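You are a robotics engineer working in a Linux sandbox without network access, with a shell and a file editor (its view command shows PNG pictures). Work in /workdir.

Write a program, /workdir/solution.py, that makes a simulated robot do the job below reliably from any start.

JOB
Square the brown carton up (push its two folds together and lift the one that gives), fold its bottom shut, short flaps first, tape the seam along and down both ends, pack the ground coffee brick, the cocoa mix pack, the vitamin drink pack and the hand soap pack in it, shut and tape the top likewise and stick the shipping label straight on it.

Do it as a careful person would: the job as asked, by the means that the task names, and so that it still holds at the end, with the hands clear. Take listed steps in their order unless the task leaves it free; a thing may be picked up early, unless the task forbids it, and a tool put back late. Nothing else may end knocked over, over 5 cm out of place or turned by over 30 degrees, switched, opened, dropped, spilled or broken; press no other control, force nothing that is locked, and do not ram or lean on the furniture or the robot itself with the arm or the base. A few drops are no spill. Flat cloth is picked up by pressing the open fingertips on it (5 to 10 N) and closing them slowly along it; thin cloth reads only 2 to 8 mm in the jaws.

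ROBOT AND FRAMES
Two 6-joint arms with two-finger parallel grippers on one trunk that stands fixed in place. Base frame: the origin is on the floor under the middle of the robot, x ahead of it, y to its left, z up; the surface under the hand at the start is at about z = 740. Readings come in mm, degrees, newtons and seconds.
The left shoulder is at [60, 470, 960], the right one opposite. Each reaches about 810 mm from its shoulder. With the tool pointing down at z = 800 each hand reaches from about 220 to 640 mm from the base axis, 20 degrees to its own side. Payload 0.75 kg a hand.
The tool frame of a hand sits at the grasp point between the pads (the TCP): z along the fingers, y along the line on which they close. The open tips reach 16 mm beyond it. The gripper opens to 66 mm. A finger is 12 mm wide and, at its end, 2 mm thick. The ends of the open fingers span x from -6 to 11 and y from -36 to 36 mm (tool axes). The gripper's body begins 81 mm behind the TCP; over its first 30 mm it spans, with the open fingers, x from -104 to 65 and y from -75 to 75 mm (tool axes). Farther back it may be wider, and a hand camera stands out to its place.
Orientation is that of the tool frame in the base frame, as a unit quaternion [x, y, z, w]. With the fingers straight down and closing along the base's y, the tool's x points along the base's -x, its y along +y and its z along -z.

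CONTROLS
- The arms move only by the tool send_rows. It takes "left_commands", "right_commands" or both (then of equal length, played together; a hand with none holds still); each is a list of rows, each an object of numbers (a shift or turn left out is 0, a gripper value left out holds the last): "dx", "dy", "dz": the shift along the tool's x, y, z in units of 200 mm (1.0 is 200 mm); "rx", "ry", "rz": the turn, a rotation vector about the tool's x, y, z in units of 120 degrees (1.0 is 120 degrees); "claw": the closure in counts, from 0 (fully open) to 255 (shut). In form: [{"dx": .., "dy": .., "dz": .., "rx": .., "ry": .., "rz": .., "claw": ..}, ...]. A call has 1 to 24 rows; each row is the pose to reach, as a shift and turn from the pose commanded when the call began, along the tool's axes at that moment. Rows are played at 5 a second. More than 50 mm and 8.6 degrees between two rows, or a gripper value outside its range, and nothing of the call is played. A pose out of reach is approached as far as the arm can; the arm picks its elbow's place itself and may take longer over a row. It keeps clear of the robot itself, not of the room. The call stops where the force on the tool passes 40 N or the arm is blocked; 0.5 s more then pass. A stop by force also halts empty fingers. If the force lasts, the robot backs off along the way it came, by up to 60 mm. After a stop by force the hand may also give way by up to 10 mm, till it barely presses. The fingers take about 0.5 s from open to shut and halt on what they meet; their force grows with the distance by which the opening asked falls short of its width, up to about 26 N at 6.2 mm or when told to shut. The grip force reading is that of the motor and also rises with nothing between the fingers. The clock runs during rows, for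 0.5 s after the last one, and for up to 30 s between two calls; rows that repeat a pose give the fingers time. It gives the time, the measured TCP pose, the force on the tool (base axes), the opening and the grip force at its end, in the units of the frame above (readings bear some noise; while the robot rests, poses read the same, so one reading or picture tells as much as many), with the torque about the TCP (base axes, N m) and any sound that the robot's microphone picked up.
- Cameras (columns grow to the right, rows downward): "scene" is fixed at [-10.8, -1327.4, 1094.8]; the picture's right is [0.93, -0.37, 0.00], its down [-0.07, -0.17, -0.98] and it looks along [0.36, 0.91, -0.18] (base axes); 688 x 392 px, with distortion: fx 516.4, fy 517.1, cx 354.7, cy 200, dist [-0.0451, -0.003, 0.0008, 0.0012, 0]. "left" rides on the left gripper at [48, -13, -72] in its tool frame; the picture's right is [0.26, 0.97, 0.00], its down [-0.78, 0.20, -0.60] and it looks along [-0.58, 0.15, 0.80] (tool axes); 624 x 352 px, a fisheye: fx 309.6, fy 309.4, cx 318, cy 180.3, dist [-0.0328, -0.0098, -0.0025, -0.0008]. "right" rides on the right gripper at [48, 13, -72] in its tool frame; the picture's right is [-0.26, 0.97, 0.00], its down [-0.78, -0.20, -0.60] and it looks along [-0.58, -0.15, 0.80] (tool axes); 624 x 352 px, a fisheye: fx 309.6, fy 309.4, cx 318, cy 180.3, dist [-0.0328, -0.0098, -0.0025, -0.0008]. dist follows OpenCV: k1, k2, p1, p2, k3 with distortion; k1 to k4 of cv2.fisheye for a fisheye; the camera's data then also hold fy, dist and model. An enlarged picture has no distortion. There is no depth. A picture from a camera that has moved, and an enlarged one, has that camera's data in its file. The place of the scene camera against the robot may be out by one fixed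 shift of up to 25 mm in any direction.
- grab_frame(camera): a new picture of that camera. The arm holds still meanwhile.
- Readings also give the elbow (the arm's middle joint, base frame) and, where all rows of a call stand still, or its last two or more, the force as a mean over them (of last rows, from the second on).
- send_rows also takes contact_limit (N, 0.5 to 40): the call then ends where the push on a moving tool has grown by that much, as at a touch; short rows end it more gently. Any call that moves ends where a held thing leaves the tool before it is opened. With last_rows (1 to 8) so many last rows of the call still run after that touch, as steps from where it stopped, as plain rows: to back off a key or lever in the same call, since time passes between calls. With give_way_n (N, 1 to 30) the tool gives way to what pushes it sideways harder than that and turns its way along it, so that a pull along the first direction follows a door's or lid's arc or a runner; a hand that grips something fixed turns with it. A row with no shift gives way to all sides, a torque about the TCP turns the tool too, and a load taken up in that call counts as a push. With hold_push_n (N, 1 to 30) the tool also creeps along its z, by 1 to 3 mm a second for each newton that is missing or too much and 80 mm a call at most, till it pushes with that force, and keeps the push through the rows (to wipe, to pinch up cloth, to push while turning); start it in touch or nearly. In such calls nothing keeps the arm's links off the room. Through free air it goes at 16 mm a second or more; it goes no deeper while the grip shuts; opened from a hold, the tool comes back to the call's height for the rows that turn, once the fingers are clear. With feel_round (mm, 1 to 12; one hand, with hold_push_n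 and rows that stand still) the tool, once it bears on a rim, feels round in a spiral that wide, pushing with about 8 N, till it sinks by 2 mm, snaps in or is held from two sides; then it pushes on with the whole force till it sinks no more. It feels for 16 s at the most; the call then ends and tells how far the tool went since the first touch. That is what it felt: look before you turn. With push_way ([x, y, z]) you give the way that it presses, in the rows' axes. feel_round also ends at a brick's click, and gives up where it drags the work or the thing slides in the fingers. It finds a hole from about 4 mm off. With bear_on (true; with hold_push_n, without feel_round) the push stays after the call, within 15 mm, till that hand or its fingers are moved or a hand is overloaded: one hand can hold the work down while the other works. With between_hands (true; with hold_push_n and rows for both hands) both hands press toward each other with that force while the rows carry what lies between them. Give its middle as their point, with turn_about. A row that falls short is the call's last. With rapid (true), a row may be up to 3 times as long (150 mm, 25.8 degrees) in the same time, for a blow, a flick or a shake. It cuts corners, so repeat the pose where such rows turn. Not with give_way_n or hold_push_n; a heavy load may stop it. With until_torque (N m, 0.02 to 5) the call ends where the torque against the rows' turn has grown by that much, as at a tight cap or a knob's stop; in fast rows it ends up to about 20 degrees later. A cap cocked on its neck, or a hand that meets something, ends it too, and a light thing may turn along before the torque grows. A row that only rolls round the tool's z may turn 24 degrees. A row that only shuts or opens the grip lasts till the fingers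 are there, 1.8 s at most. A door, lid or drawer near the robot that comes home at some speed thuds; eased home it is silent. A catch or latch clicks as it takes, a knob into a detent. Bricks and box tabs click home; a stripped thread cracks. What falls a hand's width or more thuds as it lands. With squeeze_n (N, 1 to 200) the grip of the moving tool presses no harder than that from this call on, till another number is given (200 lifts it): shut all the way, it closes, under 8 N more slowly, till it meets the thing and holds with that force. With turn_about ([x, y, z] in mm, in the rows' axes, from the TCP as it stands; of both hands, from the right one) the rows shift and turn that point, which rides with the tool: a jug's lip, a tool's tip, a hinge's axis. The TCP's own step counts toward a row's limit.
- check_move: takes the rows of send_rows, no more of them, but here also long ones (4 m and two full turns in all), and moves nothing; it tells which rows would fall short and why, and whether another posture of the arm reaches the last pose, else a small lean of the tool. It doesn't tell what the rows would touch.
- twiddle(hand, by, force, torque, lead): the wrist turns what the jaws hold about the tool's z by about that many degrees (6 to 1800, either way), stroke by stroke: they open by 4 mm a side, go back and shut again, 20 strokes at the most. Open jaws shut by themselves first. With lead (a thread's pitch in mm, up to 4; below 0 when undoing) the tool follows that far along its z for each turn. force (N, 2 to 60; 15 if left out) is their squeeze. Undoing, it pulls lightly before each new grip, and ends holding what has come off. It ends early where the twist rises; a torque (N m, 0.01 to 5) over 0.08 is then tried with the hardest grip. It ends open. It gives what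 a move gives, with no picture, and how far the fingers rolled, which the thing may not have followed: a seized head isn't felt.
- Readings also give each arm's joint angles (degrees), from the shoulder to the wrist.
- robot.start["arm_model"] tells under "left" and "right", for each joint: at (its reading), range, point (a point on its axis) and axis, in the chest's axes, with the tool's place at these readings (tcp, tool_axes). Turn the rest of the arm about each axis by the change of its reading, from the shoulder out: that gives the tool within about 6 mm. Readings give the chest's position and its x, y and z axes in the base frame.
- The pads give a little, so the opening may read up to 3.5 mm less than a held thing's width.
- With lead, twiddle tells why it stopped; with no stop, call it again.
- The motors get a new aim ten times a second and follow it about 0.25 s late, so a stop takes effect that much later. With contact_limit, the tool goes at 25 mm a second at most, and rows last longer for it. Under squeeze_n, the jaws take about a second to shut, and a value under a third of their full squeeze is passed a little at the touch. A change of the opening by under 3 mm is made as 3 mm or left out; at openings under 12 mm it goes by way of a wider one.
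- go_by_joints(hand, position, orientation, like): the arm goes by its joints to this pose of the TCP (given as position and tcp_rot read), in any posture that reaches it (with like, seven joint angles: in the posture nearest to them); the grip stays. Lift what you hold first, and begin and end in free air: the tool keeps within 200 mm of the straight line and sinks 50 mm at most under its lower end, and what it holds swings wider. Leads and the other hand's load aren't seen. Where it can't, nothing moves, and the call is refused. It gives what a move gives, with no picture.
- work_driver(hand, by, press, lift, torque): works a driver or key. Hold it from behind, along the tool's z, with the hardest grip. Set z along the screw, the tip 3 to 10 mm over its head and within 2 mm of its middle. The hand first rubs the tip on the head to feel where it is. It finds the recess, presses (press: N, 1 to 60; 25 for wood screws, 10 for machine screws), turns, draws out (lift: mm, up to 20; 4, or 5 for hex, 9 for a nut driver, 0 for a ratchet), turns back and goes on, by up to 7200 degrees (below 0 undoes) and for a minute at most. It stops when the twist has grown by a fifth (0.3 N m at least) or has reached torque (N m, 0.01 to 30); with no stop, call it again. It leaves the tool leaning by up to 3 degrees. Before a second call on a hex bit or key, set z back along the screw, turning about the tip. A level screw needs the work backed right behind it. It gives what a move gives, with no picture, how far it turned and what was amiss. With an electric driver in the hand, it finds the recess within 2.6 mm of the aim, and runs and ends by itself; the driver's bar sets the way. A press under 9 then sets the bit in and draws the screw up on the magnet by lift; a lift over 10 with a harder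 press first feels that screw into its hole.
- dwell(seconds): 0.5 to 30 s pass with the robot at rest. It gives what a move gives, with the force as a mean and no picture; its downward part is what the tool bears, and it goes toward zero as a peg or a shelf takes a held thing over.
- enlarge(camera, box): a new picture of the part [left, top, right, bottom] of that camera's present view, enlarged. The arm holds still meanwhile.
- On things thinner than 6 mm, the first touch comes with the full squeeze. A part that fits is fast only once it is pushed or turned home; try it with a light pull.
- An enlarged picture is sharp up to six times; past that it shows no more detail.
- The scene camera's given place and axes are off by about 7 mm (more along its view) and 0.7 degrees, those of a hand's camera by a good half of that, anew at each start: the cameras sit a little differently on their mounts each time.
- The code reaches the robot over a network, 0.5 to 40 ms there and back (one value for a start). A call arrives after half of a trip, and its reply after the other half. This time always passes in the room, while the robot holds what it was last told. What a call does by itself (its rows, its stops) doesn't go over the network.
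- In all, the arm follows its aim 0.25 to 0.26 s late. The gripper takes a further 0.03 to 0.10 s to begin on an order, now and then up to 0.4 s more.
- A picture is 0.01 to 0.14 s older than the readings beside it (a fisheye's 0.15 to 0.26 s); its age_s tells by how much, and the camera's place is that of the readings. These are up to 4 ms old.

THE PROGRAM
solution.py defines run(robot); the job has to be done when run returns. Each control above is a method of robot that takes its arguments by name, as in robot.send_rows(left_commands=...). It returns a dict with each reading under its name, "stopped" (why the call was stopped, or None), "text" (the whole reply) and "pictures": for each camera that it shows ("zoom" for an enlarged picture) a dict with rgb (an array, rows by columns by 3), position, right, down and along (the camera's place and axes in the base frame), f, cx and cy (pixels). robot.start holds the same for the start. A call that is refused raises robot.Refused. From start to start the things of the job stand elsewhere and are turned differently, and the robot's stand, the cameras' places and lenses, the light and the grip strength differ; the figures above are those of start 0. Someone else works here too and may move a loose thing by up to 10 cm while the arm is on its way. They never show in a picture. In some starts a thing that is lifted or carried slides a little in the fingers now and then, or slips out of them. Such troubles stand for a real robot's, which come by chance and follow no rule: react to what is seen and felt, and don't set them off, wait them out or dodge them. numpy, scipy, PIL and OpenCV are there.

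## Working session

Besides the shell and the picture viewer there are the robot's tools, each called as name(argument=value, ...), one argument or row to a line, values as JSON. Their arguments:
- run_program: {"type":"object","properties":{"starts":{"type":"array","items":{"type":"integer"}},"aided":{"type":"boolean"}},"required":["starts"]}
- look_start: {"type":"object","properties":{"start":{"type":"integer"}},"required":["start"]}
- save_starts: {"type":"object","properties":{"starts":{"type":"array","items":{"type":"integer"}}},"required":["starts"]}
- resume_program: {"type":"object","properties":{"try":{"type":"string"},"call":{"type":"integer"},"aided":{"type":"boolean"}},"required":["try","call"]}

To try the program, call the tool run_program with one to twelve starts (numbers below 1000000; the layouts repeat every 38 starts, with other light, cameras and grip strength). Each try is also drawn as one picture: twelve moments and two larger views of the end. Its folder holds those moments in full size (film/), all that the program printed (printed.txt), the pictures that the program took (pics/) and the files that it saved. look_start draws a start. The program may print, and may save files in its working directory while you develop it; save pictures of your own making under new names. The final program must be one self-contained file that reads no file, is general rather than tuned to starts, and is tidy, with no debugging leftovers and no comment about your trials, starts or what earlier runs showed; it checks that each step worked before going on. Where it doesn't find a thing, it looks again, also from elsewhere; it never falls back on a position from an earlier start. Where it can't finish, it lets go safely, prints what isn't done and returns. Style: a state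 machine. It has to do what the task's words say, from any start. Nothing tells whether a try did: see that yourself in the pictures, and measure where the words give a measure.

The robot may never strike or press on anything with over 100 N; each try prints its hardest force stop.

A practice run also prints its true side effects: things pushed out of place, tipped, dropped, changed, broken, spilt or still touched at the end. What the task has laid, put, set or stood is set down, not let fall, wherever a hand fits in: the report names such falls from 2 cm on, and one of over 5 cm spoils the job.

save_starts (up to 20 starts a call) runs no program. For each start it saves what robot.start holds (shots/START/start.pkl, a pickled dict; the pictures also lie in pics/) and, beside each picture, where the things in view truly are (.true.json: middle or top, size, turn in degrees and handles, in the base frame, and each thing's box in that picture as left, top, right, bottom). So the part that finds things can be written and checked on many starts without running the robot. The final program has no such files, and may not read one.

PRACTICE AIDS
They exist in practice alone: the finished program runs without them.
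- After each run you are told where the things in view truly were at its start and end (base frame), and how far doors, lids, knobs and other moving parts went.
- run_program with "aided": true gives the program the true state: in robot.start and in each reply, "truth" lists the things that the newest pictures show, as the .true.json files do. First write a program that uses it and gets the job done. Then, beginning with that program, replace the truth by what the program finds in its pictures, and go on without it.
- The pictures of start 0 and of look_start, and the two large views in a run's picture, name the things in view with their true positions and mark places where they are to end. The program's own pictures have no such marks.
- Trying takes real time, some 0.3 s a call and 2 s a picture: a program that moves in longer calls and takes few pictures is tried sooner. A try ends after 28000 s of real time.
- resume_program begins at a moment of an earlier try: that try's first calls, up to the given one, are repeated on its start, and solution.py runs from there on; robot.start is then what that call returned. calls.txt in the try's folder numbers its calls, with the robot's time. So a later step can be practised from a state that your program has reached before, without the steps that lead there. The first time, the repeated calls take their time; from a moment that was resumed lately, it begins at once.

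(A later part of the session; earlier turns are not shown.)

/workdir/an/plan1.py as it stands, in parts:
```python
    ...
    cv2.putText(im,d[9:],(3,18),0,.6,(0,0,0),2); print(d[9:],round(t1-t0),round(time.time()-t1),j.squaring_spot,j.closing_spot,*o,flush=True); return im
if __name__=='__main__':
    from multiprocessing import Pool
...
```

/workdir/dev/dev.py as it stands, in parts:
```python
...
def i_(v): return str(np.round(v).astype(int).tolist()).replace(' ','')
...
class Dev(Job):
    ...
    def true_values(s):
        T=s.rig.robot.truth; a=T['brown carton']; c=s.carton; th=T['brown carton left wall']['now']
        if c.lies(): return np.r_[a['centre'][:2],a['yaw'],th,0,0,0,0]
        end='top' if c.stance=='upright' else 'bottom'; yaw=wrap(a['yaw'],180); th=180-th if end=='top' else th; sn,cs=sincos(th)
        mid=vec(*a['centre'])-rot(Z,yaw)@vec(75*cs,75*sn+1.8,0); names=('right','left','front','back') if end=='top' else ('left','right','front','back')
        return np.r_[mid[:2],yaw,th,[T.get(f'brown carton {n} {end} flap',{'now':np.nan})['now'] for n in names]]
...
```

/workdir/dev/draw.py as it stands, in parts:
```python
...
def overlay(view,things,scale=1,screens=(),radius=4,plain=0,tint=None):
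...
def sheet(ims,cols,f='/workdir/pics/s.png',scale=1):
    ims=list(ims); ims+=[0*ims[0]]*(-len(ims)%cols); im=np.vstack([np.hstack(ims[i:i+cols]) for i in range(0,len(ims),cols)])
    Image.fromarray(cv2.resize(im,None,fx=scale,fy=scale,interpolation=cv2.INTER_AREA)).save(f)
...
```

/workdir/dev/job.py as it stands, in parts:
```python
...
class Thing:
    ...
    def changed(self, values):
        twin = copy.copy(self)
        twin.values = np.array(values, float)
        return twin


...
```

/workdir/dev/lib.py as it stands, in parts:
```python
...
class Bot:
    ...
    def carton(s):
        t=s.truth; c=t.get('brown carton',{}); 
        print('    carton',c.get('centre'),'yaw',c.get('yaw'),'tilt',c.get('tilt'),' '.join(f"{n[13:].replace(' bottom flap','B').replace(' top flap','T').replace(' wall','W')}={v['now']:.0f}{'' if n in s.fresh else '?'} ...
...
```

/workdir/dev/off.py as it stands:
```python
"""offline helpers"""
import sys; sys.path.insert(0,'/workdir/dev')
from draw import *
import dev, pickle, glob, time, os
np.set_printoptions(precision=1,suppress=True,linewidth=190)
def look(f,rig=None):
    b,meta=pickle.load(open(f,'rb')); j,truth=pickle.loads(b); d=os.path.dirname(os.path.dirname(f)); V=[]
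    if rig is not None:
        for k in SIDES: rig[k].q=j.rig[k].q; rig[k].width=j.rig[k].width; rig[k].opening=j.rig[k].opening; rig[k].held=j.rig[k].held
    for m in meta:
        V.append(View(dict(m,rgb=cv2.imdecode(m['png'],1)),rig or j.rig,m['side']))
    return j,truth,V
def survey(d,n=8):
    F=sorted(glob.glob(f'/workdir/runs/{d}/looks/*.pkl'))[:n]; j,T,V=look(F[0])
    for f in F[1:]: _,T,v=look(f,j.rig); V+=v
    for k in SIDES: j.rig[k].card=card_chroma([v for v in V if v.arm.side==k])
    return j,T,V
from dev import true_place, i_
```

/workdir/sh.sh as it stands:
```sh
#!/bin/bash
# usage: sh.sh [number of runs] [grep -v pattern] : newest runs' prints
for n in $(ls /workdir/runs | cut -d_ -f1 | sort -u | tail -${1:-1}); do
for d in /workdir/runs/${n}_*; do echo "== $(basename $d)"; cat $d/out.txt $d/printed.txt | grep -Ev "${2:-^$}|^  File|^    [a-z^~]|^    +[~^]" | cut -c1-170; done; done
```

resume_program(
  try="070_start13",
  call=179,
  aided=true,
)

```text
start 13: the program ran to its end; ended at 515 s after 124 calls; force stops 0; side effects: none; picture: runs/072_start13/film.png
truly, at the start (base frame, mm): brown carton middle [380.0, -203.0, 742.0], turned 23.0 degrees; ground coffee brick middle [338.0, 23.0, 760.0], turned 2.0 degrees; brown carton inside top [398.0, -244.0, 818.0], turned 23.0 degrees; cocoa mix pack middle [322.0, 152.0, 758.0], turned -155.0 degrees; vitamin drink pack middle [494.0, 144.0, 755.0], turned 96.0 degrees; hand soap pack middle [437.0, 304.0, 755.0], turned -178.0 degrees; shipping label middle [603.0, 86.0, 815.0], turned -110.0 degrees; brown carton left wall middle [348.0, -216.0, 748.0], turned to 2.0 degrees (shut 90.0, open 0.0); brown carton left bottom flap middle [381.0, -295.0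, 748.0], turned to 0.0 degrees (shut 90.0, open 0.0); brown carton front bottom flap middle [415.0, -285.0, 742.0], turned to 0.0 degrees (shut 90.0, open 0.0); brown carton left top flap middle [315.0, -138.0, 748.0], turned to 0.0 degrees (shut 90.0, open 0.0); brown carton back wall middle [518.0, -144.0, 751.0], turned to 178.0 degrees (shut 90.0, open 0.0); brown carton front top flap middle [346.0, -121.0, 742.0], turned to 0.0 degrees (shut 90.0, open 0.0); brown carton back bottom flap middle [553.0, -226.0, 751.0], turned to 0.0 degrees (shut 90.0, open 0.0); brown carton back top flap middle [484.0, -62.0, 751.0], turned to 0.0 degrees (shut 90.0, open 0.0); brown carton right bottom flap middle [584.0, -209.0, 744.0], turned to -0.0 degrees (shut 90.0, open 0.0)
truly, at the end (base frame, mm): brown carton middle [648.0, -203.0, 866.0], turned 151.0 degrees; ground coffee brick middle [555.0, 326.0, 760.0], turned 0.0 degrees; brown carton inside top [611.0, -270.0, 911.0], turned 151.0 degrees; cocoa mix pack middle [316.0, 329.0, 758.0], turned -179.0 degrees; vitamin drink pack middle [494.0, 144.0, 755.0], turned 96.0 degrees; hand soap pack middle [437.0, 304.0, 755.0], turned -178.0 degrees; shipping label middle [603.0, 86.0, 815.0], turned -110.0 degrees; brown carton back bottom flap middle [564.0, -355.0, 950.0], turned to -31.9 degrees (shut 90.0, open 0.0); brown carton right bottom flap middle [528.0, -224.0, 947.0], turned to 26.9 degrees (shut 90.0, open 0.0); brown carton back wall middle [573.0, -337.0, 866.0], turned to 90.5 degrees (shut 90.0, open 0.0); brown carton left bottom flap middle [678.0, -307.0, 927.0], turned to 68.8 degrees (shut 90.0, open 0.0); brown carton right wall middle [513.0, -216.0, 866.0], turned to 89.5 degrees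 (shut 90.0, open 0.0); brown carton front bottom flap middle [658.0, -185.0, 949.0], turned to -32.2 degrees (shut 90.0, open 0.0); brown carton left wall middle [709.0, -324.0, 866.0], turned to 89.5 degrees (shut 90.0, open 0.0); brown carton back top flap middle [573.0, -337.0, 778.0], turned to -0.5 degrees (shut 90.0, open 0.0); brown carton right top flap middle [513.0, -216.0, 782.0], turned to 0.1 degrees (shut 90.0, open 0.0)
truly, parts that move: brown carton left wall turns from 90 (shut) to 0 (open) degrees: 2 at the start, 2 to 135 on the way, 89.5 at the end; brown carton left bottom flap turns from 90 (shut) to 0 (open) degrees: 0 at the start, 0 to 135.7 on the way, 68.8 at the end; brown carton front bottom flap turns from 90 (shut) to 0 (open) degrees: 0 at the start, -54 to 0.1 on the way, -32.2 at the end; brown carton left top flap turns from 90 (shut) to 0 (open) degrees: 0 at the start, 0 to 0.2 on the way, 0.2 at the end; brown carton back wall turns from 90 (shut) to 0 (open) degrees: 178 at the start, 45 to 178 on the way, 90.5 at the end; brown carton front top flap turns from 90 (shut) to 0 (open) degrees: 0 at the start, 0 to 3.8 on the way, 1.4 at the end; brown carton back bottom flap turns from 90 (shut) to 0 (open) degrees: 0 at the start, -53.7 to 0.4 on the way, -31.9 at the end; brown carton back top flap turns from 90 (shut) to 0 (open) degrees: 0 at the start, -2.6 to 1.1 on the way, -0.5 at the end
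```

```bash
cd /workdir; ./sh.sh
```

```text
== 072_start13
0.3 from /workdir/runs/070_start13/ck/0179_STAND_UP_t305.pkl
179 t=305 STAND_UP
  180 r[0,-148,388] lag[-35,-13,218] F[0,-2,2] w50  T[340,-135,742] yaw -83 tilt 0 lW78
  181 r[36,-133,172] lag[0,1,1] F[-2,0,2] w50  T[340,-135,742] yaw -83 tilt 0 lW78
  182 r[29,-90,146] lag[1,0,0] F[3,-2,1] w50  T[340,-135,742] yaw -83 tilt 0 lW78
  183 r[26,-88,151] lag[-2,2,4] F[4,-3,9] w9  T[341,-135,742] yaw -83 tilt 0 bB-4 lW79
  184 r[28,-86,166] lag[0,0,0] F[0,0,-3] w3  T[331,-134,746] yaw -84 tilt 4 bB-10 lW77
  185 r[29,-86,227] lag[1,0,-3] F[1,1,-5] w3  T[309,-142,799] yaw -84 tilt 12 bB-7 lW78
  186 r[66,-50,385] lag[63,-54,122] F[0,1,-4] w3  T[336,-41,1077] yaw -176 tilt 97 bB-2 lW81
  187 r[4,-2,260] lag[1,1,0] F[1,-1,0] w3  T[411,6,931] yaw 161 tilt 97 bB-2 lW81
  188 r[4,-2,212] lag[0,1,0] F[-2,0,6] w3  T[412,6,881] yaw 161 tilt 96 bB-3 lW81
  189 r[-12,-83,33] lag[1,-1,-3] F[0,0,2] w44  T[411,7,866] yaw 162 tilt 90 bB-1 lW81
  190 r[-23,-90,93] lag[0,2,-1] F[1,0,-2] w44  T[411,7,866] yaw 162 tilt 90 bB-1 lW81
190 t=336 SET_RIGHT
  191 r[-44,-59,115] lag[1,1,-1] F[1,1,2] w66  T[411,7,866] yaw 162 tilt 90 bB-1 lW81
  193 inspected [374,-59,-18,80,-2,0,-2,-2] err [-2,2,0,-1,-2,0,-2,-1] tilt 90
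  194 l[0,84,89] lag[0,0,0] F[-5,3,-2] w44  T[411,7,866] yaw 162 tilt 90 bB-1 fT1 lW81
  195 r[-9,-84,90] lag[0,1,-1] F[-3,-5,-2] w44  T[411,7,866] yaw 162 tilt 90 bB-1 fT1 lW81
  196 l[17,72,44] lag[0,-1,1] F[-4,2,-1] w44 r[-13,-73,42] lag[0,1,0] F[0,0,2] w44  T[411,7,866] yaw 162 tilt 90 bB-1 fT1 lW81
  197 l[25,84,42] lag[8,11,-2] F[-4,8,0] w4 r[-13,-75,40] lag[-1,-2,-3] F[0,-4,4] w4  T[419,6,866] yaw 162 tilt 90 bB-6 bT-2 fB-6 fT1 lW77
  198 l[16,83,41] lag[-1,-3,0] F[7,-7,2] w3 r[-14,-85,41] lag[-1,1,0] F[2,7,0] w3  T[408,4,867] yaw 162 tilt 90 bB-11 fB-10 lW81
  199 l[6,107,25] lag[1,12,-13] F[-1,-1,0] w3 r[-2,-114,23] lag[0,-12,-15] F[0,0,1] w3  T[398,7,867] yaw 162 tilt 90 bB-54 fB-54 lW89
  200 l[5,99,36] lag[0,1,1] F[-5,1,0] w3 r[-4,-104,33] lag[-2,1,-1] F[-3,-2,0] w3  T[398,8,868] yaw 162 tilt 90 bB-35 fB-36 lW89
  201 l[5,102,36] lag[0,0,2] F[0,0,0] w41 r[-3,-101,33] lag[-1,1,-1] F[-3,-3,-1] w39  T[402,9,866] yaw 162 tilt 90 bB-32 fB-32 lW87
  202 l[-13,133,76] lag[0,0,-1] F[5,-2,0] w41 r[5,-134,78] lag[1,-1,0] F[0,0,-3] w39  T[402,9,866] yaw 162 tilt 90 bB-32 fB-32 lW87
  203 l[-93,453,135] lag[2,-1,-1] F[1,0,-2] w41  T[402,9,866] yaw 162 tilt 90 bB-32 fB-32 lW87
203 t=360 FOLD_SHORT_FLAPS
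  204 r[-15,-77,114] lag[0,1,0] F[-2,-3,-3] w66  T[402,9,866] yaw 162 tilt 90 bB-32 fB-32 lW87
  206 inspected [374,-62,-17,87,-2,0,-38,-35] err [-1,0,1,0,-2,0,-5,-2] tilt 90
  207 r[108,10,83] lag[-1,0,0] F[-3,-5,-3] w60  T[402,9,866] yaw 162 tilt 90 bB-32 fB-32 lW87
  208 r[115,23,39] lag[0,1,-2] F[1,1,2] w60  T[402,9,866] yaw 162 tilt 90 bB-32 fB-32 lW87
  209 r[115,23,38] lag[0,1,-3] F[-1,-1,2] w3  T[411,5,866] yaw 163 tilt 90 bB-32 fB-32 lB6 lW86
  210 r[109,22,41] lag[2,0,0] F[5,8,2] w3  T[406,5,868] yaw 163 tilt 90 bB-32 fB-32 lB6 lW86
  211 r[76,26,21] lag[0,1,1] F[1,2,2] w3  T[402,7,867] yaw 163 tilt 90 bB-32 fB-32 lB54 lW85
  212 r[59,20,-6] lag[2,1,2] F[2,2,5] w65  T[393,6,866] yaw 163 tilt 90 bB-32 fB-32 lB50 lW86 rB-1
  213 r[42,20,-29] lag[-1,1,1] F[-3,-4,5] w64  T[393,7,866] yaw 163 tilt 90 bB-32 bT1 fB-32 lB136 lW88 rB-1
  214 r[36,20,102] lag[-1,0,3] F[-2,-7,-3] w64  T[398,4,866] yaw 163 tilt 90 bB-32 bT1 fB-32 lB69 lW87 rB-1
214 t=380 FOLD_SHORT_FLAPS
  215 r[-23,-64,120] lag[1,1,1] F[2,5,2] w64  T[398,4,866] yaw 163 tilt 90 bB-32 bT1 fB-32 lB69 lW87 rB-1
  217 inspected [371,-65,-17,88,71,-3,-31,-34] err [-1,3,0,0,2,-2,1,-1] tilt 90
  218 r[-110,10,86] lag[-1,0,2] F[1,4,2] w60  T[398,4,866] yaw 163 tilt 90 bB-32 bT1 fB-32 lB69 lW87 rB-1
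  219 r[-115,23,40] lag[0,0,-1] F[1,1,2] w60  T[398,4,866] yaw 163 tilt 90 bB-32 bT1 fB-32 lB69 lW87 rB-1
  220 r[-115,23,39] lag[0,1,-2] F[0,1,2] w3  T[393,7,867] yaw 163 tilt 90 bB-32 bT1 fB-32 lB69 lW87 rB7
  221 r[-107,23,39] lag[-2,1,-1] F[-2,-6,0] w3  T[401,5,866] yaw 163 tilt 90 bB-32 bT1 fB-32 lB69 lW87 rB7
  222 r[-74,22,22] lag[0,1,2] F[-4,-5,2] w3  T[404,5,866] yaw 164 tilt 90 bB-32 bT1 fB-32 fT1 lB84 lW86 rB53
  223 r[-60,14,-9] lag[-4,0,-1] F[-6,-5,4] w65  T[414,-4,866] yaw 164 tilt 90 bB-32 bT1 fB-32 lB106 lW86 rB48
  224 r[-43,18,-1] lag[-1,5,29] F[1,4,20] w65  T[435,-8,867] yaw 164 tilt 90 bB-32 fB-32 fT2 lB69 lW86 rB25
  225 r[-34,13,99] lag[1,1,1] F[0,-1,-3] w64  T[441,-11,866] yaw 164 tilt 90 bB-32 fB-32 fT1 lB69 lW83 rB24
225 t=397 FOLD_SHORT_FLAPS
  226 r[-24,-64,119] lag[1,1,0] F[3,5,2] w64  T[441,-11,866] yaw 164 tilt 90 bB-32 fB-32 fT1 lB69 lW83 rB24
  228 inspected [371,-69,-15,97,71,68,-27,-33] err [-40,13,1,14,2,44,5,-1] tilt 90
  229 r[-74,5,75] lag[2,0,-2] F[-2,-5,-1] w60  T[441,-11,866] yaw 164 tilt 90 bB-32 fB-32 fT1 lB69 lW83 rB24
  230 r[-90,20,35] lag[1,0,-2] F[0,1,2] w60  T[441,-11,866] yaw 164 tilt 90 bB-32 fB-32 fT1 lB69 lW83 rB24
  231 r[-92,21,35] lag[-1,1,-2] F[1,1,5] w3  T[441,-11,866] yaw 164 tilt 90 bB-32 fB-32 fT1 lB69 lW82 rB26
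  232 r[-92,21,35] lag[-1,1,-2] F[1,1,7] w3  T[441,-11,867] yaw 164 tilt 90 bB-32 fB-32 fT1 lB69 lW82 rB26
  233 r[-71,19,27] lag[1,2,7] F[-4,-5,6] w3  T[445,-13,868] yaw 165 tilt 90 bB-32 fB-32 fT1 lB79 lW83 rB50
  234 r[-57,9,-11] lag[-2,0,-3] F[-7,-5,3] w65  T[464,-22,866] yaw 165 tilt 90 bB-32 fB-32 lB102 lW83 rB44
  235 r[-43,11,-12] lag[-2,3,18] F[1,2,13] w65  T[479,-26,872] yaw 164 tilt 90 bB-32 bT-1 fB-32 fT2 lB69 lW83 rB10
  236 r[-34,7,98] lag[0,0,0] F[-2,-1,-2] w64  T[489,-40,866] yaw 160 tilt 90 bB-32 fB-32 fT2 lB69 lW79 rB18
236 t=413 FOLD_SHORT_FLAPS
  237 r[-32,-61,118] lag[0,1,-1] F[3,6,2] w64  T[489,-40,866] yaw 160 tilt 90 bB-32 fB-32 fT2 lB69 lW79 rB18
  239 inspected [398,-84,-19,98,60,76,-30,-34] err [-51,22,1,19,-9,59,2,-2] tilt 90
  240 r[-83,6,79] lag[1,1,0] F[0,1,2] w60  T[489,-40,866] yaw 160 tilt 90 bB-32 fB-32 fT2 lB69 lW79 rB18
  241 r[-95,20,38] lag[0,0,-1] F[1,1,2] w60  T[489,-40,866] yaw 160 tilt 90 bB-32 fB-32 fT2 lB69 lW79 rB18
  242 r[-96,21,37] lag[-2,1,-2] F[1,0,4] w3  T[489,-40,866] yaw 160 tilt 90 bB-32 fB-32 fT1 lB69 lW79 rB20
  243 r[-96,21,37] lag[-2,1,-2] F[0,-1,5] w3  T[489,-40,867] yaw 160 tilt 90 bB-32 fB-32 fT1 lB69 lW79 rB20
  244 r[-67,16,34] lag[4,0,14] F[-3,-4,14] w4  T[496,-43,871] yaw 160 tilt 90 bB-32 fB-33 fT1 lB74 lW80 rB47
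  245 r[-56,6,-11] lag[-1,0,-2] F[-6,-5,4] w65  T[516,-52,866] yaw 160 tilt 90 bB-32 fB-32 lB98 lW80 rB41
  246 r[-42,7,-11] lag[-1,3,19] F[1,2,14] w65  T[524,-50,871] yaw 160 tilt 90 bB-32 bT-3 fB-32 fT4 lB69 lW80 rB5
  247 r[-34,1,95] lag[1,0,-3] F[0,-1,-3] w64  T[535,-72,866] yaw 155 tilt 90 bB-32 bT-1 fB-32 fT4 lB69 lW79 rB16
247 t=430 FOLD_SHORT_FLAPS
  248 r[-30,-63,118] lag[-1,1,-1] F[3,5,2] w64  T[535,-72,866] yaw 155 tilt 90 bB-32 bT-1 fB-32 fT4 lB69 lW79 rB16
  250 inspected [438,-106,-25,80,72,70,-30,-33] err [-52,28,0,1,3,54,2,-1] tilt 90
  251 r[-86,4,79] lag[0,-1,-1] F[0,1,2] w60  T[535,-72,866] yaw 155 tilt 90 bB-32 bT-1 fB-32 fT4 lB69 lW79 rB16
  252 r[-95,20,38] lag[0,0,-1] F[1,1,2] w60  T[535,-72,866] yaw 155 tilt 90 bB-32 bT-1 fB-32 fT4 lB69 lW79 rB16
  253 r[-97,21,37] lag[-2,1,-2] F[1,1,6] w3  T[535,-71,866] yaw 155 tilt 90 bB-32 bT-1 fB-32 fT1 lB69 lW79 rB19
  254 r[-97,21,37] lag[-2,1,-1] F[1,1,9] w3  T[535,-71,866] yaw 155 tilt 90 bB-32 bT-1 fB-32 fT1 lB69 lW79 rB19
  255 r[-66,16,35] lag[4,1,15] F[-4,-5,13] w4  T[542,-76,871] yaw 155 tilt 90 bB-32 bT-1 fB-33 fT1 lB74 lW80 rB47
  256 r[-57,6,-10] lag[-2,1,-2] F[-7,-5,4] w65  T[560,-85,866] yaw 155 tilt 90 bB-32 fB-32 lB98 lW80 rB40
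  257 r[-41,5,-11] lag[-1,2,19] F[1,3,14] w65  T[567,-86,870] yaw 155 tilt 90 bB-32 bT-2 fB-32 fT4 lB69 lW80 rB3
  258 r[-33,1,95] lag[1,-1,-3] F[-2,-3,-3] w65  T[577,-104,866] yaw 150 tilt 90 bB-32 fB-32 fT4 lB69 lW79 rB15
258 t=446 FOLD_SHORT_FLAPS
  259 r[-29,-62,117] lag[1,1,-1] F[3,7,2] w65  T[577,-104,866] yaw 150 tilt 90 bB-32 fB-32 fT4 lB69 lW79 rB15
  262 r[-43,-49,178] lag[1,-1,0] F[3,6,4] w65  T[577,-104,866] yaw 150 tilt 90 bB-32 fB-32 fT4 lB69 lW79 rB15
  264 inspected [476,-131,-29,81,43,75,-33,-34] err [-51,32,1,2,-26,60,-1,-2] tilt 90
  265 r[-88,8,83] lag[0,1,2] F[-1,-1,2] w60  T[577,-104,866] yaw 150 tilt 90 bB-32 fB-32 fT4 lB69 lW79 rB15
  266 r[-97,21,39] lag[-1,0,0] F[2,3,2] w60  T[577,-104,866] yaw 150 tilt 90 bB-32 fB-32 fT1 lB69 lW79 rB15
  267 r[-98,21,38] lag[-2,1,-1] F[0,0,3] w3  T[577,-104,867] yaw 150 tilt 90 bB-32 fB-32 fT1 lB69 lW79 rB16
  268 r[-98,21,38] lag[-2,1,-1] F[0,-1,5] w3  T[577,-104,867] yaw 150 tilt 90 bB-32 fB-32 fT1 lB69 lW79 rB16
  269 r[-68,16,34] lag[3,0,14] F[-4,-5,12] w4  T[583,-109,870] yaw 150 tilt 90 bB-32 fB-32 fT1 lB74 lW80 rB47
  270 r[-59,6,-10] lag[-4,0,-1] F[-7,-5,4] w65  T[602,-123,866] yaw 150 tilt 90 bB-32 fB-32 lB95 lW80 rB38
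  271 r[-42,7,-11] lag[-1,3,19] F[2,2,13] w65  T[610,-123,871] yaw 150 tilt 90 bB-32 bT-2 fB-32 fT3 lB66 lW80 rB6
  272 r[-33,2,97] lag[2,0,-1] F[-3,-6,-3] w65  T[618,-139,866] yaw 145 tilt 90 bB-32 fB-32 fT3 lB66 lW79 rB15
272 t=468 FOLD_SHORT_FLAPS
  273 r[-27,-66,119] lag[-1,0,1] F[2,6,2] w65  T[618,-139,866] yaw 145 tilt 90 bB-32 fB-32 fT3 lB66 lW79 rB15
  275 inspected [519,-159,-34,79,65,65,-28,-33] err [-44,33,1,0,-1,49,5,-2] tilt 90
  276 r[-86,5,79] lag[1,0,-2] F[-3,-6,-4] w60  T[618,-139,866] yaw 145 tilt 90 bB-32 fB-32 fT3 lB66 lW79 rB15
  277 r[-97,21,39] lag[-1,1,0] F[2,2,3] w60  T[618,-139,866] yaw 145 tilt 90 bB-32 fB-32 fT1 lB66 lW79 rB15
  278 r[-98,21,36] lag[-2,1,-3] F[1,2,5] w3  T[618,-139,866] yaw 145 tilt 90 bB-32 fB-32 fT1 lB66 lW79 rB17
  279 r[-98,21,36] lag[-2,1,-3] F[2,3,9] w3  T[618,-139,866] yaw 145 tilt 90 bB-32 fB-32 fT1 lB66 lW79 rB17
  280 r[-67,16,35] lag[3,1,15] F[-3,-6,12] w4  T[624,-146,872] yaw 146 tilt 91 bB-32 bT-1 fB-33 fT1 lB73 lW79 rB46
  281 r[-55,3,-12] lag[-1,-2,-4] F[-6,-5,3] w65  T[643,-168,866] yaw 146 tilt 90 bB-32 fB-32 lB69 lW79 rB43
  282 r[-42,6,-11] lag[-2,3,19] F[3,5,13] w65  T[643,-171,869] yaw 145 tilt 90 bB-32 fB-32 lB57 lW79 rB9
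  283 r[-32,0,97] lag[2,-1,-1] F[-4,-8,-4] w65  T[646,-183,866] yaw 143 tilt 90 bB-32 fB-32 lB57 lW77 rB16
283 t=486 FOLD_SHORT_FLAPS
  284 r[-50,-50,119] lag[1,0,2] F[3,7,2] w65  T[646,-183,866] yaw 143 tilt 90 bB-32 fB-32 lB57 lW77 rB16
  286 inspected [560,-207,-36,76,81,56,-33,-36] err [-27,25,1,-1,24,40,-1,-4] tilt 90
  287 r[-86,4,80] lag[0,-1,-1] F[-3,-6,-2] w60  T[646,-183,866] yaw 143 tilt 90 bB-32 fB-32 lB57 lW77 rB16
  288 r[-95,19,38] lag[0,-1,-1] F[1,2,2] w60  T[646,-183,866] yaw 143 tilt 90 bB-32 fB-32 lB57 lW77 rB16
  289 r[-97,19,37] lag[-2,0,-2] F[1,1,5] w3  T[647,-183,866] yaw 143 tilt 90 bB-32 fB-32 lB57 lW77 rB18
  290 r[-97,19,37] lag[-2,0,-2] F[0,0,7] w3  T[647,-183,866] yaw 143 tilt 90 bB-32 fB-32 lB57 lW77 rB18
  291 r[-68,16,43] lag[2,2,22] F[-7,-7,15] w4  T[651,-185,874] yaw 144 tilt 91 bB-32 bT-2 fB-32 lB64 lW79 rB43
  292 r[-57,5,-7] lag[-2,2,2] F[-6,-4,6] w64  T[643,-194,866] yaw 149 tilt 90 bB-32 fB-32 lB98 lW79 rB56
  293 r[-42,6,2] lag[-2,5,32] F[0,1,18] w64  T[650,-195,866] yaw 149 tilt 90 bB-32 bT-1 fB-32 fT3 lB69 lW79 rB47
  294 r[-32,-2,97] lag[3,-1,-1] F[-4,-7,-2] w64  T[648,-203,866] yaw 151 tilt 90 bB-32 bT-1 fB-32 fT1 lB69 lW90 rB27
294 t=504 FOLD_SHORT_FLAPS
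  295 r[-28,-70,117] lag[-1,0,1] F[4,6,2] w64  T[648,-203,866] yaw 151 tilt 90 bB-32 fB-32 fT1 lB69 lW90 rB27
  298 r[3,-77,175] lag[1,0,0] F[6,6,3] w64  T[648,-203,866] yaw 151 tilt 90 bB-32 fB-32 fT1 lB69 lW90 rB27
  301 r[3,-129,100] lag[0,0,0] F[5,4,1] w64  T[648,-203,866] yaw 151 tilt 90 bB-32 fB-32 fT1 lB69 lW90 rB27
  303 NOT SEEN the carton is not to be seen as it should be
  303 inspected [587,-232,-37,77,57,75,-32,-32] err [-23,38,-8,-13,-12,48,0,0] tilt 90
~~~~~~~^^^^^^^
job.Trouble: the right arm cannot reach [ 585. -244.  926.]
```

```bash
cd /workdir; cat > an/erect.py <<'E'
import sys; sys.path.insert(0,'/workdir/dev')
from off import *
def load(f):
    j,T,V=look(f); j.rig.robot=type('S',(),dict(truth=T))(); t=j.true_values(); return j,V,np.where(np.isnan(t),j.carton.values,t)
if __name__=='__main__':
    ims=[]
    for f in sorted(glob.glob('/workdir/runs/072*/looks/*'))[:6]:
        j,V,t=load(f); c=j.carton.changed(t); print(f[-8:],i_(t),i_(j.carton.values)); ims.append(overlay(V[0],[c],plain=.5))
    sheet(ims,2)
E
python3 an/erect.py
```

```text
0193.pkl [377,-62,-18,81,0,0,0,-1] [375,-65,-18,78,0,0,0,-8]
0206.pkl [375,-63,-18,87,0,0,-32,-32] [375,-65,-18,90,0,0,-35,-35]
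0217.pkl [372,-68,-17,87,69,-1,-32,-32] [375,-63,-18,87,75,0,-32,-32]
0228.pkl [411,-82,-16,83,69,24,-32,-32] [372,-68,-17,87,69,75,-32,-32]
0239.pkl [450,-106,-20,79,69,18,-32,-32] [411,-82,-16,83,69,75,-32,-32]
0250.pkl [490,-134,-25,79,69,16,-32,-32] [450,-106,-20,79,69,75,-32,-32]
```

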